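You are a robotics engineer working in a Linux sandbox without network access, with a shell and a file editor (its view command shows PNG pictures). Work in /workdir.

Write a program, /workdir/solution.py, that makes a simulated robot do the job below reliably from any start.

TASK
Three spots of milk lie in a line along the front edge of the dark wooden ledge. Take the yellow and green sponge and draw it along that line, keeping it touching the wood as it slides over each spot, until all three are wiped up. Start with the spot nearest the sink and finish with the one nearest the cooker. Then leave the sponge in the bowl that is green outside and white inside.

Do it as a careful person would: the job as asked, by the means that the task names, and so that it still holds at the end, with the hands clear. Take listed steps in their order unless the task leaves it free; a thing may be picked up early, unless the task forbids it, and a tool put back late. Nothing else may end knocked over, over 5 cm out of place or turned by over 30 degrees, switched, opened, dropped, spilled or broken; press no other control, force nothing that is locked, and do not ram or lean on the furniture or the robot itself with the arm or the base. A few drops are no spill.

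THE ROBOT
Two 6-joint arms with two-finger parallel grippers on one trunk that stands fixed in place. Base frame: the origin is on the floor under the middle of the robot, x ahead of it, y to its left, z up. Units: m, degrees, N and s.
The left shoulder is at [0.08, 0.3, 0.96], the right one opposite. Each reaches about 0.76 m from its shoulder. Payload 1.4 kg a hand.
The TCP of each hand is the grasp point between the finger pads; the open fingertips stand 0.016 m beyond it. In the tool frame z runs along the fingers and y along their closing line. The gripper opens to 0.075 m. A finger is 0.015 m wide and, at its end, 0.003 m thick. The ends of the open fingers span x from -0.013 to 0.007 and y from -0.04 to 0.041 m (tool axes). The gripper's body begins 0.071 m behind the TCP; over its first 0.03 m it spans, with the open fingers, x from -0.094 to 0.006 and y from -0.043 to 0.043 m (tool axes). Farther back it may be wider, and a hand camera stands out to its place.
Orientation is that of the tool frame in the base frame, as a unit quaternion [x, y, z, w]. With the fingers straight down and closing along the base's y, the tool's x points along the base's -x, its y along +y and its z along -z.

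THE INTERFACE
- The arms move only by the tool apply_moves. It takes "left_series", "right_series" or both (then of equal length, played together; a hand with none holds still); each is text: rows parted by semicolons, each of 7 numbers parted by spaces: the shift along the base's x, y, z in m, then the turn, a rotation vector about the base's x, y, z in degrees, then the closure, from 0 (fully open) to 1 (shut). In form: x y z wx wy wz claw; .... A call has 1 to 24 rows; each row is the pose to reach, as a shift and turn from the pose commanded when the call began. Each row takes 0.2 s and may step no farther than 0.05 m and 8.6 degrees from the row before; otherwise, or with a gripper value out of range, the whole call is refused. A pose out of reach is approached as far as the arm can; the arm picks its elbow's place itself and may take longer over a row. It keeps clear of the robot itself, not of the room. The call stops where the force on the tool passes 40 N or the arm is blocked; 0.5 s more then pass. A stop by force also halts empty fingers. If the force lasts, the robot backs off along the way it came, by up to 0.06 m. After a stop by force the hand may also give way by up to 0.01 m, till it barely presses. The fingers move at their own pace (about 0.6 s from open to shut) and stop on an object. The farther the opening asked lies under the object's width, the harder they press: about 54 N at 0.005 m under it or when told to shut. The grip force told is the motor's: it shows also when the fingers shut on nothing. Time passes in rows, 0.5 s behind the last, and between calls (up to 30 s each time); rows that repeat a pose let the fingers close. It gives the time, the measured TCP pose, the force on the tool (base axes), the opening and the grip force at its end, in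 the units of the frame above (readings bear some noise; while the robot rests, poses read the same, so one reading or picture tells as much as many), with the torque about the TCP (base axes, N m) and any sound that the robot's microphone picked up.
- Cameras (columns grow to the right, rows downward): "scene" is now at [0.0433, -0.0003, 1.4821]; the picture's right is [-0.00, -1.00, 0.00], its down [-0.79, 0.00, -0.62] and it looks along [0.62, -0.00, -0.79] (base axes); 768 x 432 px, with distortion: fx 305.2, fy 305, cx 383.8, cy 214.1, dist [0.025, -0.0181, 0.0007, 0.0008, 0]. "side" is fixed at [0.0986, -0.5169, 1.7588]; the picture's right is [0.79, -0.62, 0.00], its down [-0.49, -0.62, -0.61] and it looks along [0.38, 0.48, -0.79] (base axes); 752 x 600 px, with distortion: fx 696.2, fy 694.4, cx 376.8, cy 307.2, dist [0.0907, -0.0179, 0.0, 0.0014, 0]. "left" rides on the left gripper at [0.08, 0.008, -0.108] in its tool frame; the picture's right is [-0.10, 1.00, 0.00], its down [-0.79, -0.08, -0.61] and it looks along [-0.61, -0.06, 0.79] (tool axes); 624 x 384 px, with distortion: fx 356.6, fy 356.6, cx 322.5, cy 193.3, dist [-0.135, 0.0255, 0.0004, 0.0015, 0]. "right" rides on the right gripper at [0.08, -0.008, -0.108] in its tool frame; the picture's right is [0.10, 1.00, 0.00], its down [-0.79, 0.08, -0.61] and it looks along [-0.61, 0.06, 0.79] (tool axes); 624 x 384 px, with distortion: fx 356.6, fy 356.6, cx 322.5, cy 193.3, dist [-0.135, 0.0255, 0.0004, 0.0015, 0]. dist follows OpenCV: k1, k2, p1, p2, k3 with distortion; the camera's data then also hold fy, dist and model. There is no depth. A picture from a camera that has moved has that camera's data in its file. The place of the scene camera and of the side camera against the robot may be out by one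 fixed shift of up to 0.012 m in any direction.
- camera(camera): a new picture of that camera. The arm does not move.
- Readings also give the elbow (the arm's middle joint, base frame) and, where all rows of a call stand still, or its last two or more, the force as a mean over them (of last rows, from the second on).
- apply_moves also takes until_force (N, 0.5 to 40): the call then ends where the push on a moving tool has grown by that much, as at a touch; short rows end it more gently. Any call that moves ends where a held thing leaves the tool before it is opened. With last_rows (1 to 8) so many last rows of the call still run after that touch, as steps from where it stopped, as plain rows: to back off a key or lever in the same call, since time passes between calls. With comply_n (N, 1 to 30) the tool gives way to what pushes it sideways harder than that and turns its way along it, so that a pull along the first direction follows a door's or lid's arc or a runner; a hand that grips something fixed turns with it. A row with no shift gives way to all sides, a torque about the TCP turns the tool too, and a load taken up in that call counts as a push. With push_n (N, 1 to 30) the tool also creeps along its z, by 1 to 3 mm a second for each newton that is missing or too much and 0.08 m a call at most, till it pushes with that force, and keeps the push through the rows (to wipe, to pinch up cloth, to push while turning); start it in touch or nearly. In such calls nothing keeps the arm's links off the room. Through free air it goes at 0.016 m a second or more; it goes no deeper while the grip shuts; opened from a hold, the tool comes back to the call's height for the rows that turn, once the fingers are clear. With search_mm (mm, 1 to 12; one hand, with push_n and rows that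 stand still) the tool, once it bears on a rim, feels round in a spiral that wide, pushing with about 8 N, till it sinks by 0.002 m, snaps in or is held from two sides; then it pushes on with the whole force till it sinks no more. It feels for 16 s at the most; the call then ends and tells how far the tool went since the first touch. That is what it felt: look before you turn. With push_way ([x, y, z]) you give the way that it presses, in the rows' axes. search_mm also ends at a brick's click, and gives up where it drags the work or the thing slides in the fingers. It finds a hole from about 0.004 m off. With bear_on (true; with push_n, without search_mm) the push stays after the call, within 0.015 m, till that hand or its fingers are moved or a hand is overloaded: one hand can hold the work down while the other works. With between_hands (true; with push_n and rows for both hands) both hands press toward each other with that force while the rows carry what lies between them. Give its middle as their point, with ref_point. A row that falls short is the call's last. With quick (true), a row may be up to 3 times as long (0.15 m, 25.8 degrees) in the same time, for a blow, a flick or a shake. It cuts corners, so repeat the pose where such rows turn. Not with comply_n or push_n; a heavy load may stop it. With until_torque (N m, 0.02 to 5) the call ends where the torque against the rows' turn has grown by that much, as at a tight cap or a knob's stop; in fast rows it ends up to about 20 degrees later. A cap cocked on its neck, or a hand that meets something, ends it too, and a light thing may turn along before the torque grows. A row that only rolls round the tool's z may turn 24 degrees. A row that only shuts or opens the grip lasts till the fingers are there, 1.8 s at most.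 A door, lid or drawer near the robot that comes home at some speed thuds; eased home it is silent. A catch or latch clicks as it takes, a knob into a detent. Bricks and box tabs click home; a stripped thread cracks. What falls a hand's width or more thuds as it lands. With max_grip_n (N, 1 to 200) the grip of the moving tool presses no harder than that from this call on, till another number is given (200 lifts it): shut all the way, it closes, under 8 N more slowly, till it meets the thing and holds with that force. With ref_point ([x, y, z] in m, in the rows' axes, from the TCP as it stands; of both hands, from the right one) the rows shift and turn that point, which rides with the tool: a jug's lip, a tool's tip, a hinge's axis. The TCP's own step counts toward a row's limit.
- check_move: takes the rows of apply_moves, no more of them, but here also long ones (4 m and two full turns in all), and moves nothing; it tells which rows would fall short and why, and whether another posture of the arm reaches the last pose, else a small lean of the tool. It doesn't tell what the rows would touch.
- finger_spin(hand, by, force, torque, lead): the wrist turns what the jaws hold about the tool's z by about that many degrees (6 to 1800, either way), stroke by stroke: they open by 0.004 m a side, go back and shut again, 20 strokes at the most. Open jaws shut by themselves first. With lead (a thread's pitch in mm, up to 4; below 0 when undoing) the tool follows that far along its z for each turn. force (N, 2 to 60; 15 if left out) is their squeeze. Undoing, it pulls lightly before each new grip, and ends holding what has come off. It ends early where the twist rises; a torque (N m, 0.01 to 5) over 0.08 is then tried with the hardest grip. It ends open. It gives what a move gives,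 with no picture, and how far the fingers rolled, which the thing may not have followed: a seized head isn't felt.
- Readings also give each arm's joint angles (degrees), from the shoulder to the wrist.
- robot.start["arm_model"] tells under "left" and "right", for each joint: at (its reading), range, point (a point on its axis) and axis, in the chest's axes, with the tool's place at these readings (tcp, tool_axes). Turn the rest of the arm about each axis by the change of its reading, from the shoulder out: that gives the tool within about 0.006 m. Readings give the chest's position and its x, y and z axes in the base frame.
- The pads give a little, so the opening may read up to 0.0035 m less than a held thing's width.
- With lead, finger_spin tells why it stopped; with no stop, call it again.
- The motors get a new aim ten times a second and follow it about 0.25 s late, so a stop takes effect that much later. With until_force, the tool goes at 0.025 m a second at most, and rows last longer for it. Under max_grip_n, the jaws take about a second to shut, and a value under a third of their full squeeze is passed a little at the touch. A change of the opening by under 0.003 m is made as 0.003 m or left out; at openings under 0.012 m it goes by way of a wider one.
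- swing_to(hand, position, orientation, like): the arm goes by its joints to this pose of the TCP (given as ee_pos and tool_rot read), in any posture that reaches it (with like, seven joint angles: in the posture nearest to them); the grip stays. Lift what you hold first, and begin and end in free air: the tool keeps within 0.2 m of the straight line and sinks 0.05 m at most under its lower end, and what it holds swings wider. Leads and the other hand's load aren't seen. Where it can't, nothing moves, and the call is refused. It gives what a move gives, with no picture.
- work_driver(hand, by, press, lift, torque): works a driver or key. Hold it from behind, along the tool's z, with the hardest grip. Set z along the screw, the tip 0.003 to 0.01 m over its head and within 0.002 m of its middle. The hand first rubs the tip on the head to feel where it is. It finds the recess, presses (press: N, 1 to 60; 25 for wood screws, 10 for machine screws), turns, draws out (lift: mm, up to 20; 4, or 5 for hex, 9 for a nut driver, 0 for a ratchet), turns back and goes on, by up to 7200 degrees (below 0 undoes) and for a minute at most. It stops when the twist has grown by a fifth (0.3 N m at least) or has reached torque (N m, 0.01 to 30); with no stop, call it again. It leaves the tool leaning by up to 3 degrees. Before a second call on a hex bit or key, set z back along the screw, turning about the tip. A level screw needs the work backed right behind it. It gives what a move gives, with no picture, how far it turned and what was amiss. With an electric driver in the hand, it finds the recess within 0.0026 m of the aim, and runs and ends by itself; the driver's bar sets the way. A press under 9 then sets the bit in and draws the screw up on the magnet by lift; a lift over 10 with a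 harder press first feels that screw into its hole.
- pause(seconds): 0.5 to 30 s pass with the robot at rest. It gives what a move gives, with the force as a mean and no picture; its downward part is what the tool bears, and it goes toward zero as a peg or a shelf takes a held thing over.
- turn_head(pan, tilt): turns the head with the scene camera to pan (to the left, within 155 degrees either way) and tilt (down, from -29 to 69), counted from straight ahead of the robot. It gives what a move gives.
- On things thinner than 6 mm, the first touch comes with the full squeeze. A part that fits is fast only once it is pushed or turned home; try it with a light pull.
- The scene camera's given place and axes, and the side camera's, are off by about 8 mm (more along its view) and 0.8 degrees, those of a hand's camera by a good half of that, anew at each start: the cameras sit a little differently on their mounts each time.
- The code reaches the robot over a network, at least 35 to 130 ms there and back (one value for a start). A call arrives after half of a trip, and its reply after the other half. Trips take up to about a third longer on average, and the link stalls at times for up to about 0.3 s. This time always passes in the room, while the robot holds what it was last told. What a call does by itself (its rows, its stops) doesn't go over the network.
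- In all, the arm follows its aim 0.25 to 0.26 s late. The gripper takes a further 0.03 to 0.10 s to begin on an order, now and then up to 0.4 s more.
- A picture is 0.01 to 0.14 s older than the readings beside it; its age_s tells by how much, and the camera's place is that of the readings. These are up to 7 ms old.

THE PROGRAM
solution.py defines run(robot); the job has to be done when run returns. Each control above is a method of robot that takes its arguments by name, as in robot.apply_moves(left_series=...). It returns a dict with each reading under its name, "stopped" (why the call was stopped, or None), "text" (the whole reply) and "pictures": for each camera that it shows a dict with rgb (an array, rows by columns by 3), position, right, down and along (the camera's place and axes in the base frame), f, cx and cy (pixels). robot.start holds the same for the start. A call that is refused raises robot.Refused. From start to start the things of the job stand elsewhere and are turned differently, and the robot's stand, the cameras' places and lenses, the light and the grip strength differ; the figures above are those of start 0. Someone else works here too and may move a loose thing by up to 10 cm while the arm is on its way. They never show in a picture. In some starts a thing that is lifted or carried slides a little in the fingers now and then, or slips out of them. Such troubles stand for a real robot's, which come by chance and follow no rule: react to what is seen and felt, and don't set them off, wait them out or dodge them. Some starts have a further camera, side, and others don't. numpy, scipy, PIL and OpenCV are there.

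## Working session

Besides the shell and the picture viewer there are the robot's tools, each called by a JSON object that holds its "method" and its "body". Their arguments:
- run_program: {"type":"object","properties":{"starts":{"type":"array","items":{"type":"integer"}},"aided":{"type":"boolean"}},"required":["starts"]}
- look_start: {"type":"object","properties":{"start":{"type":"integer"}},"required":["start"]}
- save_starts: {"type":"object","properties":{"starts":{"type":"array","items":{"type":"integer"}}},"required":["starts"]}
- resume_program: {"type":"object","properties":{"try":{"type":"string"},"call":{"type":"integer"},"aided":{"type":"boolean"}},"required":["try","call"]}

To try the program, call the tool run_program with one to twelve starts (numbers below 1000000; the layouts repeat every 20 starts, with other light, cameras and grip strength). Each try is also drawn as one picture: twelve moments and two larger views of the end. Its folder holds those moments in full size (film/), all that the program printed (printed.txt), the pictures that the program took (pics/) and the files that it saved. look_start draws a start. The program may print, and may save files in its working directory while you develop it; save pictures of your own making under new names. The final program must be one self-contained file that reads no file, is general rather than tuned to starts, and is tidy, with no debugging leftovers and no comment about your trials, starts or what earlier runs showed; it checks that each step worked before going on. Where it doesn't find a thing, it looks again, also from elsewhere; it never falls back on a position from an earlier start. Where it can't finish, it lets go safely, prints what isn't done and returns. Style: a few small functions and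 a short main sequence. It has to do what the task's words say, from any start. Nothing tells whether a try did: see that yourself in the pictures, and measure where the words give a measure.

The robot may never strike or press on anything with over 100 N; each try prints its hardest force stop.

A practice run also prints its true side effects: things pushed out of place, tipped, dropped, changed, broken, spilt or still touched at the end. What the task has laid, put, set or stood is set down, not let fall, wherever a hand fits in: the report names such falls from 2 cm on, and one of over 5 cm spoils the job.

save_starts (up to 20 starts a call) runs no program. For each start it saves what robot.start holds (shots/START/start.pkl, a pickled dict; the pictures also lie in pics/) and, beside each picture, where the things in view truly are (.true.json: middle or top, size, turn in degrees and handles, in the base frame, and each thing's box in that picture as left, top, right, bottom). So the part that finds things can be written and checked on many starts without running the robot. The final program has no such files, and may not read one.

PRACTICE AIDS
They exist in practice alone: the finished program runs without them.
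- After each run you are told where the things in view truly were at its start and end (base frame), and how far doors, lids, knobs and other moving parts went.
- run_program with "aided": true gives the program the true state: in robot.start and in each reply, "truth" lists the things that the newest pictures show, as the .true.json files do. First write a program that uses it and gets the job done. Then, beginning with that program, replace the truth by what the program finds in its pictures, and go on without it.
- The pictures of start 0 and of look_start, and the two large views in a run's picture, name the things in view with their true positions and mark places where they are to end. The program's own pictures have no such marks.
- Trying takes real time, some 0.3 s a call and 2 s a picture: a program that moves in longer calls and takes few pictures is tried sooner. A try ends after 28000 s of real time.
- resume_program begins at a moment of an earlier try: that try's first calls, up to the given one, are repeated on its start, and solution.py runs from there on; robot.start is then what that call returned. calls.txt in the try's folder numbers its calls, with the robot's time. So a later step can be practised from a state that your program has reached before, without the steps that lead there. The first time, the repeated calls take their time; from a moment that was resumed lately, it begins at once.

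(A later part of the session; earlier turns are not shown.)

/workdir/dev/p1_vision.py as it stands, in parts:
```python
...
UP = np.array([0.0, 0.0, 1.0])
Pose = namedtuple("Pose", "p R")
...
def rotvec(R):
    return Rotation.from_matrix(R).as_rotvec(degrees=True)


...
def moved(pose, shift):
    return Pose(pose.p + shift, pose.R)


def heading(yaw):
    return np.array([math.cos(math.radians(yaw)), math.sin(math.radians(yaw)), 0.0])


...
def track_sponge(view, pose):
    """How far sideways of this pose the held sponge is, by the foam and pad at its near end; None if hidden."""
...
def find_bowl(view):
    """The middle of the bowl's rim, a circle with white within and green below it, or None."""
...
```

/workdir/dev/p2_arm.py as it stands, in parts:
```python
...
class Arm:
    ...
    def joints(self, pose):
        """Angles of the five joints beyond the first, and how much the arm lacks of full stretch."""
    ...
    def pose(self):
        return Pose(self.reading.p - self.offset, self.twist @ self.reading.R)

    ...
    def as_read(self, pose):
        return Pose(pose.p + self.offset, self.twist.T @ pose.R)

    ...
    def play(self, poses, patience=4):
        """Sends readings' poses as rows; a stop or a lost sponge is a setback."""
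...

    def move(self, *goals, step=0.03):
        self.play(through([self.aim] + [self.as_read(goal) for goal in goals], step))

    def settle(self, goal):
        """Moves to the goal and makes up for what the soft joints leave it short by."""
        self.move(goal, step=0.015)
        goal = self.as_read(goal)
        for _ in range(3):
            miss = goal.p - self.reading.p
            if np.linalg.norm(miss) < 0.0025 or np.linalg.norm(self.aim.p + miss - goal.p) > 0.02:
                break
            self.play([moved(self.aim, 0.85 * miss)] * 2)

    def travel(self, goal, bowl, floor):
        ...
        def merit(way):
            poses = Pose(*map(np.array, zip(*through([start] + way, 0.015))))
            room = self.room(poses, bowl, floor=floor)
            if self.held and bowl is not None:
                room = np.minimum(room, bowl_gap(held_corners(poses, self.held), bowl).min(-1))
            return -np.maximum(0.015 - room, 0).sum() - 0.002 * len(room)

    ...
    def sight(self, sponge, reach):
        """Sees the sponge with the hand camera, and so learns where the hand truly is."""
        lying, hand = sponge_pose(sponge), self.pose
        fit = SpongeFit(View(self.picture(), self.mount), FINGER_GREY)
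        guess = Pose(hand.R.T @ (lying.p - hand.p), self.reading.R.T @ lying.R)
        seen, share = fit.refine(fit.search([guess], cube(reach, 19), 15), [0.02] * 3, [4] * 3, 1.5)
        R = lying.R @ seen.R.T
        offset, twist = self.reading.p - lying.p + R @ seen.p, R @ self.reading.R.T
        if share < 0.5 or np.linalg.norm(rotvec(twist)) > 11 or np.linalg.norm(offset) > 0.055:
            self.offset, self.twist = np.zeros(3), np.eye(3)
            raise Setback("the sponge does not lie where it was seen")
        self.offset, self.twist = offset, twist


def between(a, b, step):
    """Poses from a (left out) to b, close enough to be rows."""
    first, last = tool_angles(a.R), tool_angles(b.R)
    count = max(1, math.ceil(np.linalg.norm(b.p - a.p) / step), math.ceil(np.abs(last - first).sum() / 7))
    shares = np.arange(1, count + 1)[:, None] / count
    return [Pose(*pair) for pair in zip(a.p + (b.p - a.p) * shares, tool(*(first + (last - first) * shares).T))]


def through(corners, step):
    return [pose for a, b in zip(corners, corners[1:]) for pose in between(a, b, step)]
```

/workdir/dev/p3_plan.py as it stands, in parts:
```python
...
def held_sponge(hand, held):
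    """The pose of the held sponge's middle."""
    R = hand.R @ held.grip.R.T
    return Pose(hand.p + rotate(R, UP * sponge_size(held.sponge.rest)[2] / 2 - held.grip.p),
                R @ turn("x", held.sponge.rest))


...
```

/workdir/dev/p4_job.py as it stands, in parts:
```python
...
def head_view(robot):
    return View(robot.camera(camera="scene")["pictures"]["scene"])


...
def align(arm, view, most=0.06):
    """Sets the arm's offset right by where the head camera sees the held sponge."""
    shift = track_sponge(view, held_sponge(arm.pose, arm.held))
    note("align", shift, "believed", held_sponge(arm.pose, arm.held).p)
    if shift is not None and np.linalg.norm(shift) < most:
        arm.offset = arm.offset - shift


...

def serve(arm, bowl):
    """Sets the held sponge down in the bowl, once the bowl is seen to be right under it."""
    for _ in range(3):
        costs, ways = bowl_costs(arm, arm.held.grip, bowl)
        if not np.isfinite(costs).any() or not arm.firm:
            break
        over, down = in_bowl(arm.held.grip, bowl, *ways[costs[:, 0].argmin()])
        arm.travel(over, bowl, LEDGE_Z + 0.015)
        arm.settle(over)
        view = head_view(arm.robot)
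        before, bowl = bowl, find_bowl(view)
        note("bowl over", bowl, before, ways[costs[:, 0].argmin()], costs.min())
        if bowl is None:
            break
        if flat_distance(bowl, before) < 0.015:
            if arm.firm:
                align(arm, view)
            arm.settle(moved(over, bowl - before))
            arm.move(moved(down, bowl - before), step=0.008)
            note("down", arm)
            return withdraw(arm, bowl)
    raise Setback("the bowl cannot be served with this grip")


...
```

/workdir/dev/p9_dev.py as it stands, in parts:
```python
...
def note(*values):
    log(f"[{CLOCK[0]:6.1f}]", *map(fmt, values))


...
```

```bash
cd /workdir/dev; cat build.sh final.sh; grep -n "note(" p*.py; cat p9_dev.py; cat t36.py t37.py; ls ../runs
```

```text
#!/bin/bash
cd /workdir/dev
cat p1_vision.py p2_arm.py p3_plan.py p4_job.py p9_dev.py > ../solution.py
python -m py_compile ../solution.py && wc -l ../solution.py
#!/bin/bash
cd /workdir/dev
cat p1_vision.py p2_arm.py p3_plan.py p4_job.py | grep -v '^ *note(' > ../solution.py
python -m py_compile ../solution.py && wc -l ../solution.py
awk 'length>120{print FILENAME": "FNR" long "length}' ../solution.py
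grep -n -i -E 'note|sabot|truth|pickle|open\(|debug|trial|start [0-9]' ../solution.py
python -m pyflakes ../solution.py 2>&1 | head
p4_job.py:54:        note("entered", arm)
p4_job.py:71:    note("pressed", arm)
p4_job.py:74:    note("dragged", arm)
p4_job.py:103:    note("align", shift, "believed", held_sponge(arm.pose, arm.held).p)
p4_job.py:115:    note("lane", back, pitch)
p4_job.py:136:        note("stroke", arm, pose.p)
p4_job.py:150:    note("depth", arm, yaw)
p4_job.py:166:        note("bowl over", bowl, before, ways[costs[:, 0].argmin()], costs.min())
p4_job.py:174:            note("down", arm)
p4_job.py:196:    note("fetch", arm.side, cost, held, "\n[        carry", tuple(carry), "\n[        slide", tuple(pull))
p4_job.py:216:    note("hand over", cost, place, yaw)
p4_job.py:237:            note("scene", scene)
p4_job.py:249:            note("Setback:", setback)
p9_dev.py:27:def note(*values):
p9_dev.py:69:            note("sight", "offset", (self.offset * 1000).round(1), "twist", rotvec(self.twist).round(1), "share", SHARE[0], self)
p9_dev.py:104:        note("SABOTAGE plan", _trouble[0])
p9_dev.py:113:        note("SABOTAGE roll")
p9_dev.py:124:            note("SABOTAGE slip", self)


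# ---------------------------------------------------------------- development only
import pickle, traceback
np.set_printoptions(precision=4, suppress=True, linewidth=220)
LOG, CLOCK, LINES = [], [0.0], []


def log(*a):
    LINES.append(' '.join(map(str, a)))


def fmt(v):
    if isinstance(v, Arm):
        r, d = v.reply, v.side
        return (f"{d} pose={v.pose.p} ang={tool_angles(v.pose.R).round(1)} lag={((v.reading.p - v.aim.p) * 1000).round(1)} "
                f"F={r[d + '_contact_force']} w={r[d + '_gripper_width']} gf={r[d + '_gripper_force']}")
    if isinstance(v, Held):
        return f"Held(ang={tool_angles(v.grip.R).round(0)} p={v.grip.p} yaw={v.sponge.yaw:.0f} rest={v.sponge.rest})"
    if isinstance(v, Scene):
        return f"sponge={v.sponge} bowl={v.bowl} spots={v.spots[:, :2].round(3).tolist()} milk={len(v.milk)}"
    if isinstance(v, tuple):
        return "(" + ", ".join(a.side if isinstance(a, Arm) else fmt(a) for a in v) + ")"
    return f"{v:.3f}" if isinstance(v, float) else str(v)


def note(*values):
    log(f"[{CLOCK[0]:6.1f}]", *map(fmt, values))


class Spy:
    def __init__(self, robot):
        self.robot, self.start, self.Refused, self.n = robot, robot.start, robot.Refused, 0

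    def __getattr__(self, name):
        def call(**kw):
            r = getattr(self.robot, name)(**kw)
            self.n += 1
            CLOCK[0] = r.get("clock", CLOCK[0])
            if name == "camera":
                LOG.append((self.n, kw["camera"], r))
                line = ""
                for t in r.get("truth") or []:
                    if t["name"] == "sponge":
                        c = np.array(t["corners"])[:, :2]
                        e = sorted([c[1] - c[0], c[2] - c[1]], key=lambda v: -np.linalg.norm(v))[0]
                        line += f" sponge {t['centre']} yaw {(bearing(e) + 90) % 180 - 90:.0f} top {t['top_z']}"
                    if t["name"] == "cereal bowl":
                        line += f" bowl {t['centre']}"
                log(f"         #{self.n} pic {len(LOG) - 1} {kw['camera']}{line}")
            elif name == "apply_moves":
                d = next(k for k in kw if k.endswith("_series"))[:-7]
                extra = [l for l in r["text"].split("\n") if l and not l.startswith(("left", "right", "chest", "head", "clock"))]
                log(f"         #{self.n} {d[0]} rows={kw[d + '_series'].count(';') + 1} t={r['clock']:.1f} p={r[d + '_ee_pos']} "
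                      f"ang={tool_angles(Rotation.from_quat(r[d + '_tool_rot']).as_matrix()).round(1)} F={r[d + '_contact_force']} "
                      f"w={r[d + '_gripper_width']} gf={r[d + '_gripper_force']} {r['stopped'] or ''} {extra or ''}")
            return r
        return call


def _wrap():
    sight = Arm.sight

    def spy_sight(self, *a, **k):
        before = self.offset
        try:
            return sight(self, *a, **k)
        finally:
            note("sight", "offset", (self.offset * 1000).round(1), "twist", rotvec(self.twist).round(1), "share", SHARE[0], self)
    Arm.sight = spy_sight
    refine = SpongeFit.refine

    def spy_refine(self, *a, **k):
        out = refine(self, *a, **k)
        SHARE[0] = float(out[1])
        return out
    SpongeFit.refine = spy_refine


SHARE = [0.0]
_wrap()
_run = run


def run(robot):
    try:
        _run(Spy(robot))
    except Exception:
        print(traceback.format_exc())
    finally:
        open("log.txt", "w").write("\n".join(LINES) + "\n")
        pickle.dump([robot.start] + LOG, open("log.pkl", "wb"))


SABOTAGE = False
_approach, _play, _count, _trouble = approach, Arm.play, [0, 0], [None]
_run2 = run


def run(robot):
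    if SABOTAGE:
        rng = np.random.default_rng(int(robot.start["pictures"]["scene"]["rgb"].sum()))
        _trouble[0] = ("roll", 1) if rng.random() < 0.5 else ("slip", rng.integers(2, 42))
        note("SABOTAGE plan", _trouble[0])
    _run2(robot)


def approach(arm, held, scene):
    grasp = _approach(arm, held, scene)
    _count[0] += abs(tool_angles(held.grip.R)[0]) < 5
    if _trouble[0] == ("roll", _count[0]):
        _trouble[0] = None
        note("SABOTAGE roll")
        side = grasp.R[:, 1] * 0.008
        arm.settle(moved(arm.pose, side))
        return moved(grasp, side)
    return grasp


def spy_play(self, poses, *a):
    if self.held:
        _count[1] += 1
        if _trouble[0] == ("slip", _count[1]):
            note("SABOTAGE slip", self)
            held, claw, self.held, self.claw = self.held, self.claw, None, 0.0
            _play(self, poses[:max(1, len(poses) // 2)])
            self.held, self.claw, poses = held, claw, poses[len(poses) // 2:]
    return _play(self, poses, *a)


Arm.play = spy_play
# last alignment over the bowl against the truth
import sys,re,glob,numpy as np
num=lambda s:np.array([float(x) for x in re.findall(r'-?\d+\.?\d*(?:e-?\d+)?',s)])
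rows=[];BW=[]
for f in sorted(sum((glob.glob(f'../runs/{r}*/log.txt') for r in sys.argv[1:]),[])):
    L=open(f).read().split('\n')
    for i,l in enumerate(L):
        if 'bowl over' in l and '] align' in L[i+1] and 'None' not in L[i+1] and ' bowl [' in L[i-1] and 'sponge [' in L[i-1]:
            t=L[i-1];ts=num(t.split('sponge')[1])[:3];tb=num(t.split(' bowl ')[1])[:3];b=num(l.split('over')[1]);a=num(L[i+1].split('align')[1])
            end=[x for x in L[i:] if ' pic ' in x][-1]
            try: es=num(end.split('sponge')[1])[:3];eb=num(end.split(' bowl ')[1])[:3]
            except IndexError: continue
            err=((ts-tb)-(a[3:6]+a[:3]-b[:3]))[:2]*1e3;raw=((ts-tb)-(a[3:6]-b[:3]))[:2]*1e3
            rows.append((f[8:-8],b[7],*(a[:2]*1e3),*raw,*err,*((es-tb)[:2]*1e3),np.linalg.norm(eb-tb)*1e3));BW.append(b[:2])
A=np.array([r[1:] for r in rows]);print(len(A),'pitch shift(x,y) raw(x,y) err(x,y) end(x,y) bowlmoved');print(np.percentile(A,[0,10,50,90,100],axis=0).round(0))
for r in rows:
    if r[1]>=10 or r[-1]>3.5 or abs(r[7])>9: print(r[0],np.round(r[1:]).astype(int))
B=np.array([r[2:6] for r in rows]);sh,raw=B[:,:2],B[:,2:4];ray=np.array(BW)-[.04,0];ray/=np.linalg.norm(ray,axis=1,keepdims=True);side=ray[:,::-1]*[-1,1]
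lat=(sh*side).sum(1,keepdims=True);yonly=np.c_[0*lat,lat/side[:,1:]]
for name,c in (('raw',0*sh),('full',sh),('lateral',lat*side),('yonly',yonly),('.8yonly',.8*yonly)):
    e=raw-c;print(name,'mean',e.mean(0).round(1),'rms',np.sqrt((e**2).mean(0)).round(1),'norm p50/90/max',np.percentile(np.linalg.norm(e,axis=1),[50,90,100]).round(1))
# steadiness: change of the offset between sights of one approach, settle calls, misses
import sys,re,glob,numpy as np
num=lambda s:np.array([float(x) for x in re.findall(r'-?\d+\.?\d*(?:e-?\d+)?',s)])
J,N,E,n=[],[],[],0
for f in sorted(sum((glob.glob(f'../runs/{r}*/log.txt') for r in sys.argv[1:]),[])):
    prev=None;n+=1;k=0
    for l in open(f):
        if '] fetch' in l or 'entered' in l or 'pressed' in l:
            if k: N.append(k)
            prev=None;k=0
        if 'entered' in l: E.append(num(l.split('lag=')[1])[2])
        if ' sight ' in l:
            o=num(l.split('offset')[1])[:3];k+=1
            if prev is not None and o.any(): J.append(o-prev)
            prev=o
J=np.abs(J);print(n,'runs; offset jump p50/90/99/max',np.percentile(np.linalg.norm(J,axis=1),[50,90,99,100]).round(1),'sights',np.bincount(N),'entry lag',np.percentile(E,[50,90,100]).round(1))
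002_start2
003_start2
004_start2
005_start1
005_start11
005_start18
005_start4
006_start0
006_start1
006_start10
006_start3
006_start4
006_start5
006_start6
006_start7
006_start8
006_start9
007_start11
007_start12
007_start13
007_start14
007_start15
007_start16
007_start17
007_start18
007_start19
007_start2
007_start4
008_start20
008_start21
008_start23
008_start24
008_start27
008_start28
008_start30
008_start32
008_start35
008_start36
008_start38
008_start44
009_start42
009_start45
009_start46
009_start48
009_start49
009_start50
009_start52
009_start54
009_start56
009_start58
009_start59
009_start60
014_start61
014_start62
014_start63
014_start64
014_start65
014_start66
014_start67
014_start68
014_start69
014_start70
014_start71
014_start78
015_start13
015_start18
015_start19
015_start20
015_start23
015_start24
015_start4
015_start61
015_start67
015_start69
015_start71
015_start78
016_start13
016_start18
016_start38
016_start4
016_start61
016_start78
017_start71
017_start72
017_start74
017_start75
017_start76
017_start77
017_start78
017_start80
017_start81
017_start82
017_start85
017_start86
018_start1000
018_start1001
018_start1002
018_start1003
018_start1004
018_start1005
018_start1006
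018_start1007
018_start1008
018_start1009
019_start1010
019_start1011
019_start1012
019_start1013
019_start1014
019_start1015
019_start1016
019_start1017
019_start1018
019_start1019
020_start1010
020_start1015
020_start90
021_start1015
022_start90
```

```bash
cd /workdir/dev; mkdir -p old/a; cp p1_vision.py p2_arm.py p3_plan.py p4_job.py old/a/
python - <<'EOF'
import re
s=open('p2_arm.py').read()
old=s[s.index("    def move(self, *goals, step=0.03):"):s.index("    def settle(self, goal):")]
new='''    def glide(self, corners, step):
        """Plays the way through these readings' poses, slower where the elbow swings far and at the end."""
        poses = [self.aim] + through([self.aim] + corners, step)
        counts = np.ceil(np.abs(np.diff(self.joints(stacked(poses))[0][:, 1])) / (330 * step))
        counts[-1] += 2
        self.play([pose for a, b, count in zip(poses, poses[1:], counts) for pose in between(a, b, step, count)])

    def move(self, *goals, step=0.03):
        self.glide([self.as_read(goal) for goal in goals], step)

'''
s=s.replace(old,new)
s=s.replace("            self.play([moved(self.aim, 0.85 * miss)] * 2)\n","            self.glide([moved(self.aim, 0.85 * miss)], 0.006)\n")
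s=s.replace("poses = Pose(*map(np.array, zip(*through([start] + way, 0.015))))","poses = stacked(through([start] + way, 0.015))")
s=s.replace("np.linalg.norm(rotvec(twist)) > 11","np.linalg.norm(rotvec(twist)) > 14")
s=s.replace("def between(a, b, step):","def between(a, b, step, least=1):")
s=s.replace("count = max(1, math.ceil(np.linalg.norm(b.p - a.p) / step), math.ceil(np.abs(last - first).sum() / 7))",
            "count = math.ceil(max(1, least, np.linalg.norm(b.p - a.p) / step, np.abs(last - first).sum() / 7))")
open('p2_arm.py','w').write(s)
s=open('p1_vision.py').read()
s=s.replace('''def heading(yaw):''','''def stacked(poses):
    return Pose(*map(np.array, zip(*poses)))


def heading(yaw):''')
open('p1_vision.py','w').write(s)
EOF
sed -n 95,106p p4_job.py; sed -n 156,180p p4_job.py; diff old/a/p2_arm.py p2_arm.py
```

```text
        arm.settle(down)
    finally:
        withdraw(arm, bowl)


def align(arm, view, most=0.06):
    """Sets the arm's offset right by where the head camera sees the held sponge."""
    shift = track_sponge(view, held_sponge(arm.pose, arm.held))
    note("align", shift, "believed", held_sponge(arm.pose, arm.held).p)
    if shift is not None and np.linalg.norm(shift) < most:
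        arm.offset = arm.offset - shift

    """Sets the held sponge down in the bowl, once the bowl is seen to be right under it."""
    for _ in range(3):
        costs, ways = bowl_costs(arm, arm.held.grip, bowl)
        if not np.isfinite(costs).any() or not arm.firm:
            break
        over, down = in_bowl(arm.held.grip, bowl, *ways[costs[:, 0].argmin()])
        arm.travel(over, bowl, LEDGE_Z + 0.015)
        arm.settle(over)
        view = head_view(arm.robot)
        before, bowl = bowl, find_bowl(view)
        note("bowl over", bowl, before, ways[costs[:, 0].argmin()], costs.min())
        if bowl is None:
            break
        if flat_distance(bowl, before) < 0.015:
            if arm.firm:
                align(arm, view)
            arm.settle(moved(over, bowl - before))
            arm.move(moved(down, bowl - before), step=0.008)
            note("down", arm)
            return withdraw(arm, bowl)
    raise Setback("the bowl cannot be served with this grip")


def wiping_costs(arm, scene):
    return wipe_costs(arm, pinches(scene.sponge), scene.spots, scene.bowl)[0].min(0)
127a128,134
>     def glide(self, corners, step):
>         """Plays the way through these readings' poses, slower where the elbow swings far and at the end."""
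>         poses = [self.aim] + through([self.aim] + corners, step)
>         counts = np.ceil(np.abs(np.diff(self.joints(stacked(poses))[0][:, 1])) / (330 * step))
>         counts[-1] += 2
>         self.play([pose for a, b, count in zip(poses, poses[1:], counts) for pose in between(a, b, step, count)])
> 
129c136
<         self.play(through([self.aim] + [self.as_read(goal) for goal in goals], step))
---
>         self.glide([self.as_read(goal) for goal in goals], step)
139c146
<             self.play([moved(self.aim, 0.85 * miss)] * 2)
---
>             self.glide([moved(self.aim, 0.85 * miss)], 0.006)
152c159
<             poses = Pose(*map(np.array, zip(*through([start] + way, 0.015))))
---
>             poses = stacked(through([start] + way, 0.015))
172c179
<         if share < 0.5 or np.linalg.norm(rotvec(twist)) > 11 or np.linalg.norm(offset) > 0.055:
---
>         if share < 0.5 or np.linalg.norm(rotvec(twist)) > 14 or np.linalg.norm(offset) > 0.055:
178c185
< def between(a, b, step):
---
> def between(a, b, step, least=1):
181c188
<     count = max(1, math.ceil(np.linalg.norm(b.p - a.p) / step), math.ceil(np.abs(last - first).sum() / 7))
---
>     count = math.ceil(max(1, least, np.linalg.norm(b.p - a.p) / step, np.abs(last - first).sum() / 7))
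```

```bash
cd /workdir/dev
python - <<'EOF'
s=open('p4_job.py').read()
s=s.replace('''def serve(arm, bowl):
''','''def hover(arm, pose):
    """Holds the sponge at this pose, set right to the left or right by the head camera; returns its last view."""
    for _ in range(3):
        arm.settle(pose)
        view, sponge = head_view(arm.robot), held_sponge(arm.pose, arm.held)
        shift, side = track_sponge(view, sponge), np.cross(UP, sponge.p - view.pose.p)
        miss = 0 if shift is None or not arm.firm else shift @ side / side[1]
        note("hover", shift, "miss", miss, "believed", sponge.p)
        arm.offset = arm.offset - [0, miss, 0]
        if abs(miss) < 0.006:
            break
    return view


def serve(arm, bowl):
''')
s=s.replace('''        arm.settle(over)
        view = head_view(arm.robot)
        before, bowl = bowl, find_bowl(view)
''','''        before, bowl = bowl, find_bowl(hover(arm, over))
''')
s=s.replace('''            if arm.firm:
                align(arm, view)
            arm.settle(moved(over, bowl - before))
''','''            arm.settle(moved(over, bowl - before))
''')
open('p4_job.py','w').write(s)
EOF
./build.sh; cat brief.sh; cat summ.py | head -40
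```

```text
1116 ../solution.py
#!/bin/bash
# brief.sh RUNDIR... : notes and stops only
for d in "$@"; do echo "=== $d"; f=$d/log.txt; [ -f $f ] || f=$d/printed.txt; grep -E '^\[|Setback|Traceback|Error|stopped|File|Not done|not done' $f | grep -v ' sight ' | cut -c1-${W:-230}; done
# summ.py RUNDIR...: one line per try from the dev log
import sys,re,numpy as np
for d in sys.argv[1:]:
    L=open(d+'/log.txt').read().split('\n')
    pics=[l for l in L if ' pic ' in l]
    bowls=[np.array(eval(m.group(1))) for l in pics if (m:=re.search(r'bowl (\[.*?\])',l))]
    mv=max((np.linalg.norm(b-bowls[0]) for b in bowls),default=0)
    scenes=[l for l in L if '] scene ' in l]
    acts=''
    for l in L:
        if '] scene ' in l: acts+=' |'+('S' if 'rest=90' in l else 'U' if 'rest=180' in l else '')+l.split('milk=')[1]
        elif '] pressed' in l: acts+='D'
        elif '] depth' in l: acts+='W'
        elif '] down' in l: acts+='B'
        elif 'SABOTAGE' in l: acts+='('+l.split('SABOTAGE ')[1][:4]+')'
        elif 'Setback:' in l: acts+='!'
        elif 'left the tool' in l and 'rows=1 ' not in l: acts+='~'
    sh=[float(m.group(1)) for l in L if (m:=re.search(r'share ([\d.]+)',l))]
    print(d.split('/')[-1],f'bowl moved {mv:.3f} minshare {min(sh,default=0):.2f}',acts)
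```

{"method": "run_program", "body": {"starts": [90,1010,1015,70,56,50,86,69,78,1016], "aided": true}}

```text
start 90: the program ran to its end; ended at 161 s after 105 calls; force stops 0; side effects: none; picture: runs/023_start90/film.png
truly, at the start (base frame, m): sponge middle [0.495, -0.034, 0.926]; cereal bowl middle [0.668, -0.113, 0.944], turned -10.0 degrees
truly, at the end (base frame, m): sponge middle [0.663, -0.123, 0.951]; cereal bowl middle [0.666, -0.118, 0.944], turned -14.0 degrees
truly, parts that move: salt canister spout turns from 0 (shut) to 60 (open) degrees: -0 at the start, -0 to -0 on the way, -0 at the end; seasoning jar flip lid turns from 0 (shut) to 150 (open) degrees: -0 at the start, -0 to -0 on the way, -0 at the end

start 1010: the program ran to its end; ended at 132 s after 90 calls; force stops 0; side effects: none; picture: runs/023_start1010/film.png
truly, at the start (base frame, m): sponge middle [0.495, -0.034, 0.926]; cereal bowl middle [0.668, -0.113, 0.944], turned -10.0 degrees
truly, at the end (base frame, m): sponge middle [0.655, -0.129, 0.952]; cereal bowl middle [0.66, -0.122, 0.944], turned -15.0 degrees
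truly, parts that move: salt canister spout turns from 0 (shut) to 60 (open) degrees: -0 at the start, -0 to -0 on the way, -0 at the end; seasoning jar flip lid turns from 0 (shut) to 150 (open) degrees: -0 at the start, -0 to -0 on the way, -0 at the end

start 1015: the program ran to its end; ended at 210 s after 129 calls; force stops 0; side effects: none; picture: runs/023_start1015/film.png
truly, at the start (base frame, m): sponge middle [0.517, 0.015, 0.926]; cereal bowl middle [0.59, -0.181, 0.944], turned 86.0 degrees; seasoning jar middle [0.693, 0.238, 0.973], turned -20.0 degrees; seasoning jar flip lid middle [0.693, 0.238, 1.04], turned to -0.0 degrees (shut 0.0, open 150.0); spinach leaf middle [0.722, -0.417, 0.979], turned 10.0 degrees
truly, at the end (base frame, m): sponge middle [0.592, -0.183, 0.951]; cereal bowl middle [0.59, -0.181, 0.944], turned 86.0 degrees; spinach leaf middle [0.722, -0.417, 0.979], turned 10.0 degrees; spinach leaf middle [0.729, -0.43, 0.98], turned -169.0 degrees; spinach leaf middle [0.73, -0.462, 0.974], turned -140.0 degrees
truly, parts that move: seasoning jar flip lid turns from 0 (shut) to 150 (open) degrees: -0 at the start, -0 to -0 on the way, -0 at the end; salt canister spout turns from 0 (shut) to 60 (open) degrees: -0 at the start, -0 to -0 on the way, -0 at the end
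Setback: the sponge does not lie where it was seen
Setback: the sponge is out of reach for this grip

start 70: the program ran to its end; ended at 149 s after 95 calls; force stops 0; side effects: none; picture: runs/023_start70/film.png
truly, at the start (base frame, m): sponge middle [0.495, -0.034, 0.926]; cereal bowl middle [0.668, -0.113, 0.944], turned -10.0 degrees
truly, at the end (base frame, m): sponge middle [0.659, -0.127, 0.951]; cereal bowl middle [0.661, -0.125, 0.944], turned -11.0 degrees
truly, parts that move: salt canister spout turns from 0 (shut) to 60 (open) degrees: -0 at the start, -0 to -0 on the way, -0 at the end; seasoning jar flip lid turns from 0 (shut) to 150 (open) degrees: -0 at the start, -0 to -0 on the way, -0 at the end

start 56: the program ran to its end; ended at 174 s after 112 calls; force stops 0; side effects: none; picture: runs/023_start56/film.png
truly, at the start (base frame, m): sponge middle [0.486, -0.133, 0.926]; cereal bowl middle [0.665, -0.276, 0.944], turned -81.0 degrees; spinach leaf middle [0.796, 0.272, 0.918], turned -69.0 degrees; seasoning jar middle [0.743, 0.088, 0.973], turned -20.0 degrees; seasoning jar flip lid middle [0.743, 0.088, 1.04], turned to -0.0 degrees (shut 0.0, open 150.0)
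truly, at the end (base frame, m): sponge middle [0.661, -0.282, 0.951]; cereal bowl middle [0.663, -0.281, 0.944], turned -84.0 degrees
truly, parts that move: seasoning jar flip lid turns from 0 (shut) to 150 (open) degrees: -0 at the start, -0 to -0 on the way, -0 at the end; salt canister spout turns from 0 (shut) to 60 (open) degrees: -0 at the start, -0 to -0 on the way, -0 at the end; egg carton lid turns from 0 (shut) to 165 (open) degrees: 6.9 at the start, 6.9 to 6.9 on the way, 6.9 at the end

start 50: the program ran to its end; ended at 145 s after 96 calls; force stops 0; side effects: none; picture: runs/023_start50/film.png
truly, at the start (base frame, m): sponge middle [0.495, -0.034, 0.926]; cereal bowl middle [0.668, -0.113, 0.944], turned -10.0 degrees
truly, at the end (base frame, m): sponge middle [0.667, -0.106, 0.951]; cereal bowl middle [0.665, -0.113, 0.944], turned -10.0 degrees
truly, parts that move: salt canister spout turns from 0 (shut) to 60 (open) degrees: -0 at the start, -0 to -0 on the way, -0 at the end; seasoning jar flip lid turns from 0 (shut) to 150 (open) degrees: -0 at the start, -0 to -0 on the way, -0 at the end
Setback: the sponge is out of reach for this grip

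start 86: the program ran to its end; ended at 173 s after 108 calls; force stops 0; side effects: none; picture: runs/023_start86/film.png
truly, at the start (base frame, m): sponge middle [0.5, -0.06, 0.926]; cereal bowl middle [0.462, -0.235, 0.944], turned 171.0 degrees; spinach leaf middle [0.722, -0.517, 0.979], turned 10.0 degrees; spinach leaf middle [0.739, -0.49, 0.971], turned -47.0 degrees; spinach leaf middle [0.729, -0.53, 0.98], turned -169.0 degrees; spinach leaf middle [0.743, -0.479, 0.977], turned -42.0 degrees; spinach leaf middle [0.73, -0.562, 0.974], turned -140.0 degrees; spinach leaf middle [0.768, -0.465, 0.975], turned 104.0 degrees; spinach leaf middle [0.779, -0.514, 0.971], turned -22.0 degrees; spinach leaf middle [0.754, -0.59, 0.972], turned -126.0 degrees; frying pan middle [0.724, -0.547, 0.979], turned -78.0 degrees; seasoning jar middle [0.693, 0.138, 0.973], turned -20.0 degrees; spinach leaf middle [0.762, -0.586, 0.973], turned -133.0 degrees; spinach leaf middle [0.786, -0.532, 0.98], turned -57.0 degrees; spinach leaf middle [0.807, -0.453, 0.973], turned 84.0 degrees; spinach leaf middle [0.786, -0.547, 0.982], turned 121.0 degrees
truly, at the end (base frame, m): sponge middle [0.462, -0.237, 0.951]; cereal bowl middle [0.462, -0.235, 0.944], turned 171.0 degrees
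truly, parts that move: salt canister spout turns from 0 (shut) to 60 (open) degrees: -0 at the start, -0 to -0 on the way, -0 at the end; seasoning jar flip lid turns from 0 (shut) to 150 (open) degrees: -0 at the start, -0 to -0 on the way, -0 at the end

start 69: the program ran to its end; ended at 140 s after 98 calls; force stops 0; side effects: none; picture: runs/023_start69/film.png
truly, at the start (base frame, m): sponge middle [0.473, -0.028, 0.926]; cereal bowl middle [0.516, -0.178, 0.944], turned -88.0 degrees; seasoning jar middle [0.693, 0.188, 0.973], turned -20.0 degrees; seasoning jar flip lid middle [0.693, 0.188, 1.04], turned to -0.0 degrees (shut 0.0, open 150.0); spinach leaf middle [0.746, 0.372, 0.918], turned -69.0 degrees
truly, at the end (base frame, m): sponge middle [0.517, -0.179, 0.95]; cereal bowl middle [0.516, -0.178, 0.944], turned -88.0 degrees; spinach leaf middle [0.722, -0.467, 0.979], turned 10.0 degrees
truly, parts that move: seasoning jar flip lid turns from 0 (shut) to 150 (open) degrees: -0 at the start, -0 to -0 on the way, -0 at the end; salt canister spout turns from 0 (shut) to 60 (open) degrees: -0 at the start, -0 to -0 on the way, -0 at the end

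start 78: the program ran to its end; ended at 155 s after 101 calls; force stops 0; side effects: none; picture: runs/023_start78/film.png
truly, at the start (base frame, m): sponge middle [0.51, -0.151, 0.926]; cereal bowl middle [0.678, -0.261, 0.944], turned 82.0 degrees
truly, at the end (base frame, m): sponge middle [0.686, -0.266, 0.952]; cereal bowl middle [0.679, -0.264, 0.944], turned 77.0 degrees
truly, parts that move: salt canister spout turns from 0 (shut) to 60 (open) degrees: -0 at the start, -0 to -0 on the way, -0 at the end; seasoning jar flip lid turns from 0 (shut) to 150 (open) degrees: -0 at the start, -0 to -0 on the way, -0 at the end

start 1016: the program ran to its end; ended at 169 s after 112 calls; force stops 0; side effects: none; picture: runs/023_start1016/film.png
truly, at the start (base frame, m): sponge middle [0.486, -0.133, 0.926]; cereal bowl middle [0.665, -0.276, 0.944], turned -81.0 degrees
truly, at the end (base frame, m): sponge middle [0.671, -0.279, 0.951]; cereal bowl middle [0.664, -0.278, 0.944], turned -82.0 degrees
truly, parts that move: salt canister spout turns from 0 (shut) to 60 (open) degrees: -0 at the start, -0 to -0 on the way, -0 at the end; seasoning jar flip lid turns from 0 (shut) to 150 (open) degrees: -0 at the start, -0 to -0 on the way, -0 at the end
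```

```bash
cd /workdir/dev; python summ.py ../runs/023*; python t37.py 023; for s in 70 1010; do echo == $s; awk '/hover/&&!f{f=1; for(i=n-5;i<n;i++)print a[i]} {a[n++]=$0} f' ../runs/023_start$s/log.txt | head -28 | cut -c1-190; done
```

```text
023_start1010 bowl moved 0.012 minshare 0.96  |3W |0B |0
023_start1015 bowl moved 0.000 minshare 0.14  |3! |3! |3 |3W |0B |0
023_start1016 bowl moved 0.002 minshare 0.94  |3 |3W |0B |0
023_start50 bowl moved 0.003 minshare 0.91  |3! |3W |0B |0
023_start56 bowl moved 0.005 minshare 0.96  |3 |3~W |0B |0
023_start69 bowl moved 0.000 minshare 0.99  |3W~ |0B |0
023_start70 bowl moved 0.014 minshare 1.00  |3W |0B |0
023_start78 bowl moved 0.003 minshare 0.86  |3D |3W |0~B |0
023_start86 bowl moved 0.000 minshare 0.97  |3 |3W |0B |0
023_start90 bowl moved 0.005 minshare 0.96  |3W |0B |0
10 runs; offset jump p50/90/99/max [1.5 3.5 4.2 4.5] sights [ 0  2 17  7  2] entry lag [5.2 6.9 8.8]
== 70
         #77 r rows=12 t=123.4 p=[0.6661, -0.1023, 1.0462] ang=[18.9 60.2  2.9] F=[-11.3, -3.7, -4.9] w=0.0338 gf=9.0  
         #78 r rows=2 t=124.4 p=[0.6664, -0.1022, 1.045] ang=[19.  60.1  3. ] F=[-8.3, -2.3, -2.4] w=0.0338 gf=9.5  
         #79 r rows=3 t=125.6 p=[0.6665, -0.102, 1.045] ang=[19.  60.1  3. ] F=[1.3, 0.9, 1.5] w=0.0338 gf=9.1  
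         #80 r rows=3 t=126.9 p=[0.6663, -0.1016, 1.0405] ang=[18.9 59.7  3. ] F=[0.4, 0.5, 1.8] w=0.0338 gf=9.2  
         #81 pic 17 scene sponge [0.666, -0.103, 1.013] yaw 20 top 1.042 bowl [0.668, -0.113, 0.944]
[ 126.9] hover [-0.0187  0.0173  0.    ] miss 0.014 believed [ 0.6434 -0.0992  1.0309]
         #82 r rows=4 t=128.5 p=[0.6679, -0.1137, 1.0317] ang=[18.8 58.5  3.1] F=[7.0, 2.8, 1.2] w=0.0338 gf=9.7  
         #83 r rows=4 t=129.9 p=[0.6665, -0.1145, 1.0385] ang=[18.9 58.8  3.1] F=[-1.0, -0.4, -2.3] w=0.0338 gf=9.3  
         #84 r rows=3 t=131.2 p=[0.6662, -0.1163, 1.0444] ang=[18.8 59.   3. ] F=[-4.2, -0.2, -2.2] w=0.0338 gf=9.6  
         #85 r rows=3 t=132.4 p=[0.6664, -0.1162, 1.0446] ang=[18.8 59.   3. ] F=[-2.0, -0.2, -1.6] w=0.0338 gf=10.1  
         #86 pic 18 scene sponge [0.666, -0.116, 1.016] yaw 19 top 1.045 bowl [0.668, -0.113, 0.944]
[ 132.4] hover [-0.0193  0.0067  0.    ] miss 0.003 believed [ 0.6434 -0.0999  1.0349]
[ 132.4] bowl over [ 0.646 -0.1    0.978] [ 0.644 -0.099  0.978] [18.9981 20.    ] 2.124
         #87 r rows=3 t=134.3 p=[0.6679, -0.1187, 1.0334] ang=[18.9 58.4  3.1] F=[2.2, 0.4, 0.6] w=0.0338 gf=9.5  
         #88 r rows=4 t=135.7 p=[0.6684, -0.1196, 1.0496] ang=[19.  59.7  3.1] F=[-10.0, -2.2, -5.8] w=0.0338 gf=9.2  
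         #89 r rows=4 t=137.2 p=[0.6687, -0.1195, 1.0389] ang=[18.9 58.9  3.1] F=[3.7, 1.6, 1.8] w=0.0338 gf=9.6  
         #90 r rows=13 t=140.4 p=[0.6745, -0.1172, 0.9724] ang=[19.3 61.5  2.9] F=[6.8, 2.9, 2.1] w=0.0338 gf=9.9  
[ 140.4] down right pose=[ 0.6459 -0.0996  0.9675] ang=[19.1 59.9  0.2] lag=[5.6 2.4 9.3] F=[6.8, 2.9, 2.1] w=0.0338 gf=9.9
         #91 r rows=1 t=141.4 p=[0.6736, -0.1161, 0.9719] ang=[19.4 61.3  3. ] F=[3.6, 1.9, 0.7] w=0.0748 gf=0.1  
         #92 r rows=10 t=144.1 p=[0.5919, -0.1438, 1.0351] ang=[19.3 61.3  2.8] F=[6.1, 2.3, 1.1] w=0.075 gf=0.1  
         #93 r rows=16 t=148.0 p=[0.2979, -0.417, 1.0229] ang=[-9.8 19.5  3.1] F=[-3.0, 3.0, -4.1] w=0.075 gf=0.0  
         #95 pic 19 scene sponge [0.659, -0.127, 0.951] yaw 1 top 0.97 bowl [0.661, -0.125, 0.944]
[ 149.1] scene sponge=None bowl=[ 0.636 -0.11   0.978] spots=[[0.505, 0.352], [0.507, 0.232], [0.507, 0.11]] milk=0
== 1010
         #73 r rows=3 t=107.1 p=[0.4745, 0.0349, 0.9719] ang=[-0.7 38.7  2.8] F=[4.1, 4.2, 1.8] w=0.0349 gf=8.9  
         #74 r rows=12 t=110.1 p=[0.662, -0.1022, 1.0457] ang=[16.8 60.5  3. ] F=[-10.0, -2.3, -3.6] w=0.0349 gf=8.7  
         #75 r rows=2 t=111.1 p=[0.662, -0.1022, 1.0458] ang=[16.8 60.5  3. ] F=[-8.4, -2.9, -3.4] w=0.0349 gf=8.6  
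         #76 r rows=3 t=112.2 p=[0.6627, -0.1019, 1.0451] ang=[16.8 60.6  3. ] F=[-6.7, -1.6, -2.8] w=0.0349 gf=8.3  
         #77 pic 16 scene sponge [0.664, -0.102, 1.017] yaw 17 top 1.047 bowl [0.668, -0.113, 0.944]
[ 112.2] hover [-0.02   0.018  0.   ] miss 0.014 believed [ 0.6639 -0.1153  1.034 ]
         #78 r rows=3 t=113.5 p=[0.6625, -0.1139, 1.0303] ang=[16.8 58.6  3. ] F=[10.6, 3.8, 3.9] w=0.0349 gf=9.0  
         #79 r rows=4 t=114.9 p=[0.6627, -0.1152, 1.048] ang=[17.  59.9  3. ] F=[-4.7, 0.0, -3.3] w=0.0349 gf=8.8  
         #80 r rows=3 t=116.1 p=[0.6625, -0.1151, 1.046] ang=[16.9 59.6  2.9] F=[4.1, 1.2, 2.5] w=0.0349 gf=8.8  
         #81 r rows=3 t=117.2 p=[0.6625, -0.1173, 1.0372] ang=[16.7 58.9  3. ] F=[5.7, 1.6, 0.8] w=0.0349 gf=8.7  
         #82 pic 17 scene sponge [0.662, -0.117, 1.008] yaw 17 top 1.037 bowl [0.668, -0.113, 0.944]
[ 117.2] hover [-0.021  0.007  0.   ] miss 0.003 believed [ 0.6635 -0.1167  1.0259]
[ 117.2] bowl over [ 0.665 -0.114  0.978] [ 0.664 -0.115  0.978] [17.0207 20.    ] 2.124
         #83 r rows=3 t=118.9 p=[0.6631, -0.1166, 1.0361] ang=[16.7 59.   3. ] F=[4.0, 1.2, 0.8] w=0.0349 gf=8.4  
         #84 r rows=4 t=120.3 p=[0.6634, -0.1169, 1.0439] ang=[16.8 59.6  3. ] F=[-13.3, -2.8, -5.0] w=0.0349 gf=8.8  
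         #85 r rows=14 t=123.6 p=[0.6702, -0.1146, 0.9731] ang=[17.1 62.1  3. ] F=[3.9, 2.4, 1.1] w=0.0349 gf=9.5  
[ 123.6] down right pose=[ 0.6656 -0.1129  0.9666] ang=[16.9 60.1  0.1] lag=[6.3 2.9 8.4] F=[3.9, 2.4, 1.1] w=0.0349 gf=9.5
         #86 r rows=1 t=124.6 p=[0.6699, -0.1131, 0.9743] ang=[17.4 62.5  2.9] F=[6.3, 2.3, 2.1] w=0.0748 gf=0.1  
         #87 r rows=10 t=127.2 p=[0.586, -0.1373, 1.0354] ang=[17.3 62.7  2.7] F=[6.8, 1.5, 0.8] w=0.0749 gf=0.0  
         #88 r rows=17 t=131.1 p=[0.275, -0.4035, 1.0255] ang=[-9.9 20.8  3.3] F=[0.4, 1.8, -1.5] w=0.0749 gf=0.1  
         #90 pic 18 scene sponge [0.655, -0.129, 0.952] yaw -16 top 0.977 bowl [0.66, -0.122, 0.944]
[ 132.2] scene sponge=None bowl=[ 0.656 -0.124  0.978] spots=[[0.528, 0.334], [0.532, 0.214], [0.53, 0.094]] milk=0
```

```bash
cd /workdir/dev; grep -n -E "sight|Setback|fetch" ../runs/023_start1015/log.txt | cut -c1-210 | head -40; grep -n -E "sight|Setback|fetch" ../runs/023_start50/log.txt | cut -c1-210 | tail -12
```

```text
7:[  11.7] fetch left 0.804 Held(ang=[-0. 38. -5.] p=[-0.004   0.      0.0258] yaw=26 rest=0) 
12:[  18.7] sight offset [ 23.   17.3 -14.6] twist [-3.7 -5.9  0.2] share 1.000 left pose=[ 0.4304 -0.0076  1.0116] ang=[ 25.4  41.7 -11.1] lag=[-0.9  1.2  2.2] F=[-6.8, 8.5, -5.1] w=0.0749 gf=0.0
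17:[  26.8] sight offset [0. 0. 0.] twist [0. 0. 0.] share 0.143 left pose=[0.5129 0.0181 0.973 ] ang=[25.9 36.6 -3.1] lag=[ 7.2 -8.3 16.8] F=[-9.2, 7.0, -2.9] w=0.0749 gf=0.0
18:[  26.8] Setback: the sponge does not lie where it was seen
23:[  36.4] fetch left 0.366 Held(ang=[-0. 38.  0.] p=[-0.004   0.      0.0239] yaw=21 rest=0) 
28:[  43.3] sight offset [ 23.   16.3 -13.3] twist [-3.7 -5.9 -0.5] share 0.993 left pose=[ 0.4292 -0.0022  1.0088] ang=[20.5 41.8 -5.9] lag=[-0.7  1.6  2.6] F=[-4.2, 4.6, -3.5] w=0.0749 gf=0.0
29:[  43.3] Setback: the sponge is out of reach for this grip
34:[  51.7] fetch left 1.333 Held(ang=[-0. 42. -5.] p=[-0.004   0.      0.0255] yaw=21 rest=0) 
39:[  57.8] sight offset [14.5 -1.1 -4.5] twist [ 2.6 -1.8 -2.9] share 1.000 right pose=[ 0.4441 -0.0054  0.9994] ang=[18.1 36.8  2.1] lag=[-1.2 -2.1  1.7] F=[-8.1, -7.0, -3.7] w=0.0749 gf=0.1
43:[  61.2] sight offset [13.6 -2.6 -4.9] twist [ 2.6 -1.7 -2.8] share 1.000 right pose=[0.4866 0.0112 0.9704] ang=[21.4 34.4  0.2] lag=[-1.5 -0.4  4.4] F=[-3.6, -0.9, 0.1] w=0.0749 gf=0.1
66:[  90.3] fetch left 0.033 Held(ang=[-0. 30.  0.] p=[-0.004   0.      0.0244] yaw=-6 rest=0) 
71:[  96.7] sight offset [ 17.7  10.9 -14.2] twist [-3.2 -7.3  1.1] share 1.000 left pose=[0.4239 0.0458 0.9955] ang=[-4.5 31.5  0.1] lag=[-0.8  2.1  1.2] F=[-4.7, 3.2, -2.0] w=0.0749 gf=0.1
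75:[  99.8] sight offset [ 18.   11.8 -13.8] twist [-3.3 -7.1  0.8] share 1.000 left pose=[0.4465 0.0269 0.9685] ang=[-6.4 29.7 -0. ] lag=[-3.4  0.7  2.2] F=[-4.8, 4.2, -2.2] w=0.0749 gf=0.1
145:[ 168.0] fetch right 0.990 Held(ang=[-0. 38.  0.] p=[-0.004   0.      0.0239] yaw=14 rest=0) 
150:[ 175.3] sight offset [14.5 -3.2 -2.7] twist [ 2.8 -2.  -2.9] share 1.000 right pose=[0.3832 0.0686 0.9931] ang=[14.2 38.5  0.7] lag=[-0.6 -1.7  2.4] F=[-5.6, -9.3, -4.5] w=0.0745 gf=0.0
154:[ 178.4] sight offset [15.  -4.6 -3.1] twist [ 2.8 -2.1 -2.5] share 0.993 right pose=[0.4099 0.0856 0.97  ] ang=[14.4 38.4  0.1] lag=[-2.5 -2.3  4.2] F=[-3.8, -4.5, -0.8] w=0.0745 gf=0.0
7:[  11.7] fetch left 0.033 Held(ang=[-0. 30.  0.] p=[-0.004   0.      0.0244] yaw=-4 rest=0) 
12:[  18.0] sight offset [ 24.6 -35.3   2. ] twist [-3.7  2.5  1.5] share 0.914 left pose=[0.4034 0.0426 0.9936] ang=[-2.2 27.8 -4.2] lag=[-0.1  2.9  2.2] F=[-4.5, 4.9, -2.7] w=0.075 gf=0.1
13:[  18.0] Setback: the sponge is out of reach for this grip
18:[  25.5] fetch left 0.167 Held(ang=[-0. 38.  0.] p=[-0.004   0.      0.0239] yaw=-4 rest=0) 
23:[  31.4] sight offset [ 22.2 -34.2   4.9] twist [-2.1  2.2  0.7] share 1.000 left pose=[0.4237 0.0057 0.9919] ang=[-4.6 38.1  0.8] lag=[-0.1  1.5  1.9] F=[-3.9, 6.6, -2.3] w=0.075 gf=0.1
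27:[  34.6] sight offset [ 22.8 -32.9   4.6] twist [-2.3  2.3  0.2] share 0.986 left pose=[ 0.449  -0.0078  0.9696] ang=[-4.6 38.4 -0. ] lag=[-2.9  0.4  3.3] F=[-5.3, 5.0, -1.4] w=0.075 gf=0.1
30:[  36.0] sight offset [ 22.5 -33.    4.8] twist [-2.5  2.3  0.3] share 0.979 left pose=[ 0.4491 -0.0062  0.9691] ang=[-4.2 38.1 -0.2] lag=[-0.6 -0.8  1.4] F=[-1.2, 0.7, -0.3] w=0.075 gf=0.1
97:[  99.5] fetch right 1.947 Held(ang=[-0. 38.  0.] p=[-0.004   0.      0.0239] yaw=17 rest=0) 
102:[ 106.5] sight offset [ 17.  -10.3   6.6] twist [-2.9  0.8 -0.7] share 1.000 right pose=[0.4132 0.0627 0.9883] ang=[15.7 36.6 -2.2] lag=[ 0.6 -1.5  2. ] F=[-7.6, -9.7, -4.5] w=0.075 gf=0.0
106:[ 109.8] sight offset [ 19.4 -13.    7.1] twist [-2.6  0.9 -0.7] share 1.000 right pose=[0.4525 0.0713 0.9689] ang=[16.5 38.1  0.3] lag=[-2.9 -0.5  3.9] F=[0.2, 0.5, 0.9] w=0.075 gf=0.0
110:[ 112.3] sight offset [ 19.3 -13.6   7.2] twist [-2.5  0.8 -0.7] share 1.000 right pose=[0.4557 0.0685 0.9694] ang=[16.4 38.2 -0. ] lag=[-1.8  0.3  2.9] F=[-4.1, -2.2, -0.8] w=0.075 gf=0.1
```

```bash
cd /workdir/dev; sed -n 8,22p ../runs/023_start1015/log.txt | cut -c1-220; sed -n 83,89p ../runs/023_start1010/calls.txt | cut -c1-300; ls ../runs/023_start1015/pics | head -20; ls ../runs/023_start1010; cat x_swing.py | head -40
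```

```text
[        carry (0.163, right, Held(ang=[-0. 34.  0.] p=[-0.004   0.      0.0242] yaw=26 rest=0), [0.499 0.02  0.91 ], 0.000) 
[        slide (0.334, left, Held(ang=[90. 38.  0.] p=[-0.      0.0016  0.0309] yaw=-154 rest=0), [0.469 0.04  0.91 ], -60.000)
         #7 l rows=21 t=18.7 p=[0.4534, 0.0097, 0.997] ang=[25.7 37.9 -5.3] F=[-6.8, 8.5, -5.1] w=0.0749 gf=0.0  
         #8 pic 1 left sponge [0.517, 0.015, 0.926] yaw 26 top 0.942 bowl [0.59, -0.181, 0.944]
[  18.7] sight offset [ 23.   17.3 -14.6] twist [-3.7 -5.9  0.2] share 1.000 left pose=[ 0.4304 -0.0076  1.0116] ang=[ 25.4  41.7 -11.1] lag=[-0.9  1.2  2.2] F=[-6.8, 8.5, -5.1] w=0.0749 gf=0.0
         #9 l rows=9 t=21.4 p=[0.5038, 0.0249, 0.9498] ang=[25.9 33.9  2.2] F=[3.2, -3.2, 1.4] w=0.0749 gf=0.0  
         #10 l rows=9 t=23.9 p=[0.5126, 0.0187, 0.9596] ang=[25.9 35.  -0. ] F=[1.1, -0.7, -0.2] w=0.0749 gf=0.1  
         #11 l rows=12 t=26.8 p=[0.5129, 0.0181, 0.973] ang=[25.9 36.6 -3.1] F=[-9.2, 7.0, -2.9] w=0.0749 gf=0.0  
         #12 pic 2 left sponge [0.515, 0.018, 0.926] yaw 21 top 0.943 bowl [0.59, -0.181, 0.944]
[  26.8] sight offset [0. 0. 0.] twist [0. 0. 0.] share 0.143 left pose=[0.5129 0.0181 0.973 ] ang=[25.9 36.6 -3.1] lag=[ 7.2 -8.3 16.8] F=[-9.2, 7.0, -2.9] w=0.0749 gf=0.0
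[  26.8] Setback: the sponge does not lie where it was seen
         #13 l rows=13 t=30.3 p=[0.4659, 0.0243, 1.0372] ang=[26.  36.4 -3.6] F=[-6.0, 7.7, -5.9] w=0.0749 gf=0.0  
         #14 l rows=21 t=35.3 p=[0.2501, 0.4784, 1.0189] ang=[30.1 20.2  0.1] F=[-3.4, -4.7, -4.6] w=0.0749 gf=0.0  
         #16 pic 3 scene sponge [0.515, 0.018, 0.926] yaw 21 top 0.942 bowl [0.59, -0.181, 0.944]
[  36.4] scene sponge=Sponge(p=array([0.5112, 0.02  , 0.91  ]), yaw=21.232681241208965, rest=0) bowl=[ 0.589 -0.18   0.978] spots=[[0.48, 0.399], [0.48, 0.277], [0.477, 0.153]] milk=3
83 118.9 s apply_moves
84 120.3 s apply_moves
85 123.6 s apply_moves
86 124.6 s apply_moves
87 127.2 s apply_moves
88 131.1 s apply_moves
89 132.2 s turn_head
000_left.json
000_left.png
000_right.json
000_right.png
000_scene.json
000_scene.png
000_side.json
000_side.png
008_scene.json
008_scene.png
011_left.json
011_left.png
016_left.json
016_left.png
022_scene.json
022_scene.png
025_left.json
025_left.png
030_scene.json
030_scene.png
calls.txt
film
film.png
log.pkl
log.txt
pics
printed.txt
solution.py


def run(robot):
    np.set_printoptions(precision=1, suppress=True, linewidth=200)
    side = "left" if robot.start["clock"] < 50 else "right"
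    for k in range(8):
        r = robot.start if k == 0 else robot.pause(seconds=0.5)
        print(round(r["clock"], 2), np.array(r[side + "_ee_pos"]) * 1000, r[side + "_joint angles"], r[side + "_contact_force"])
```

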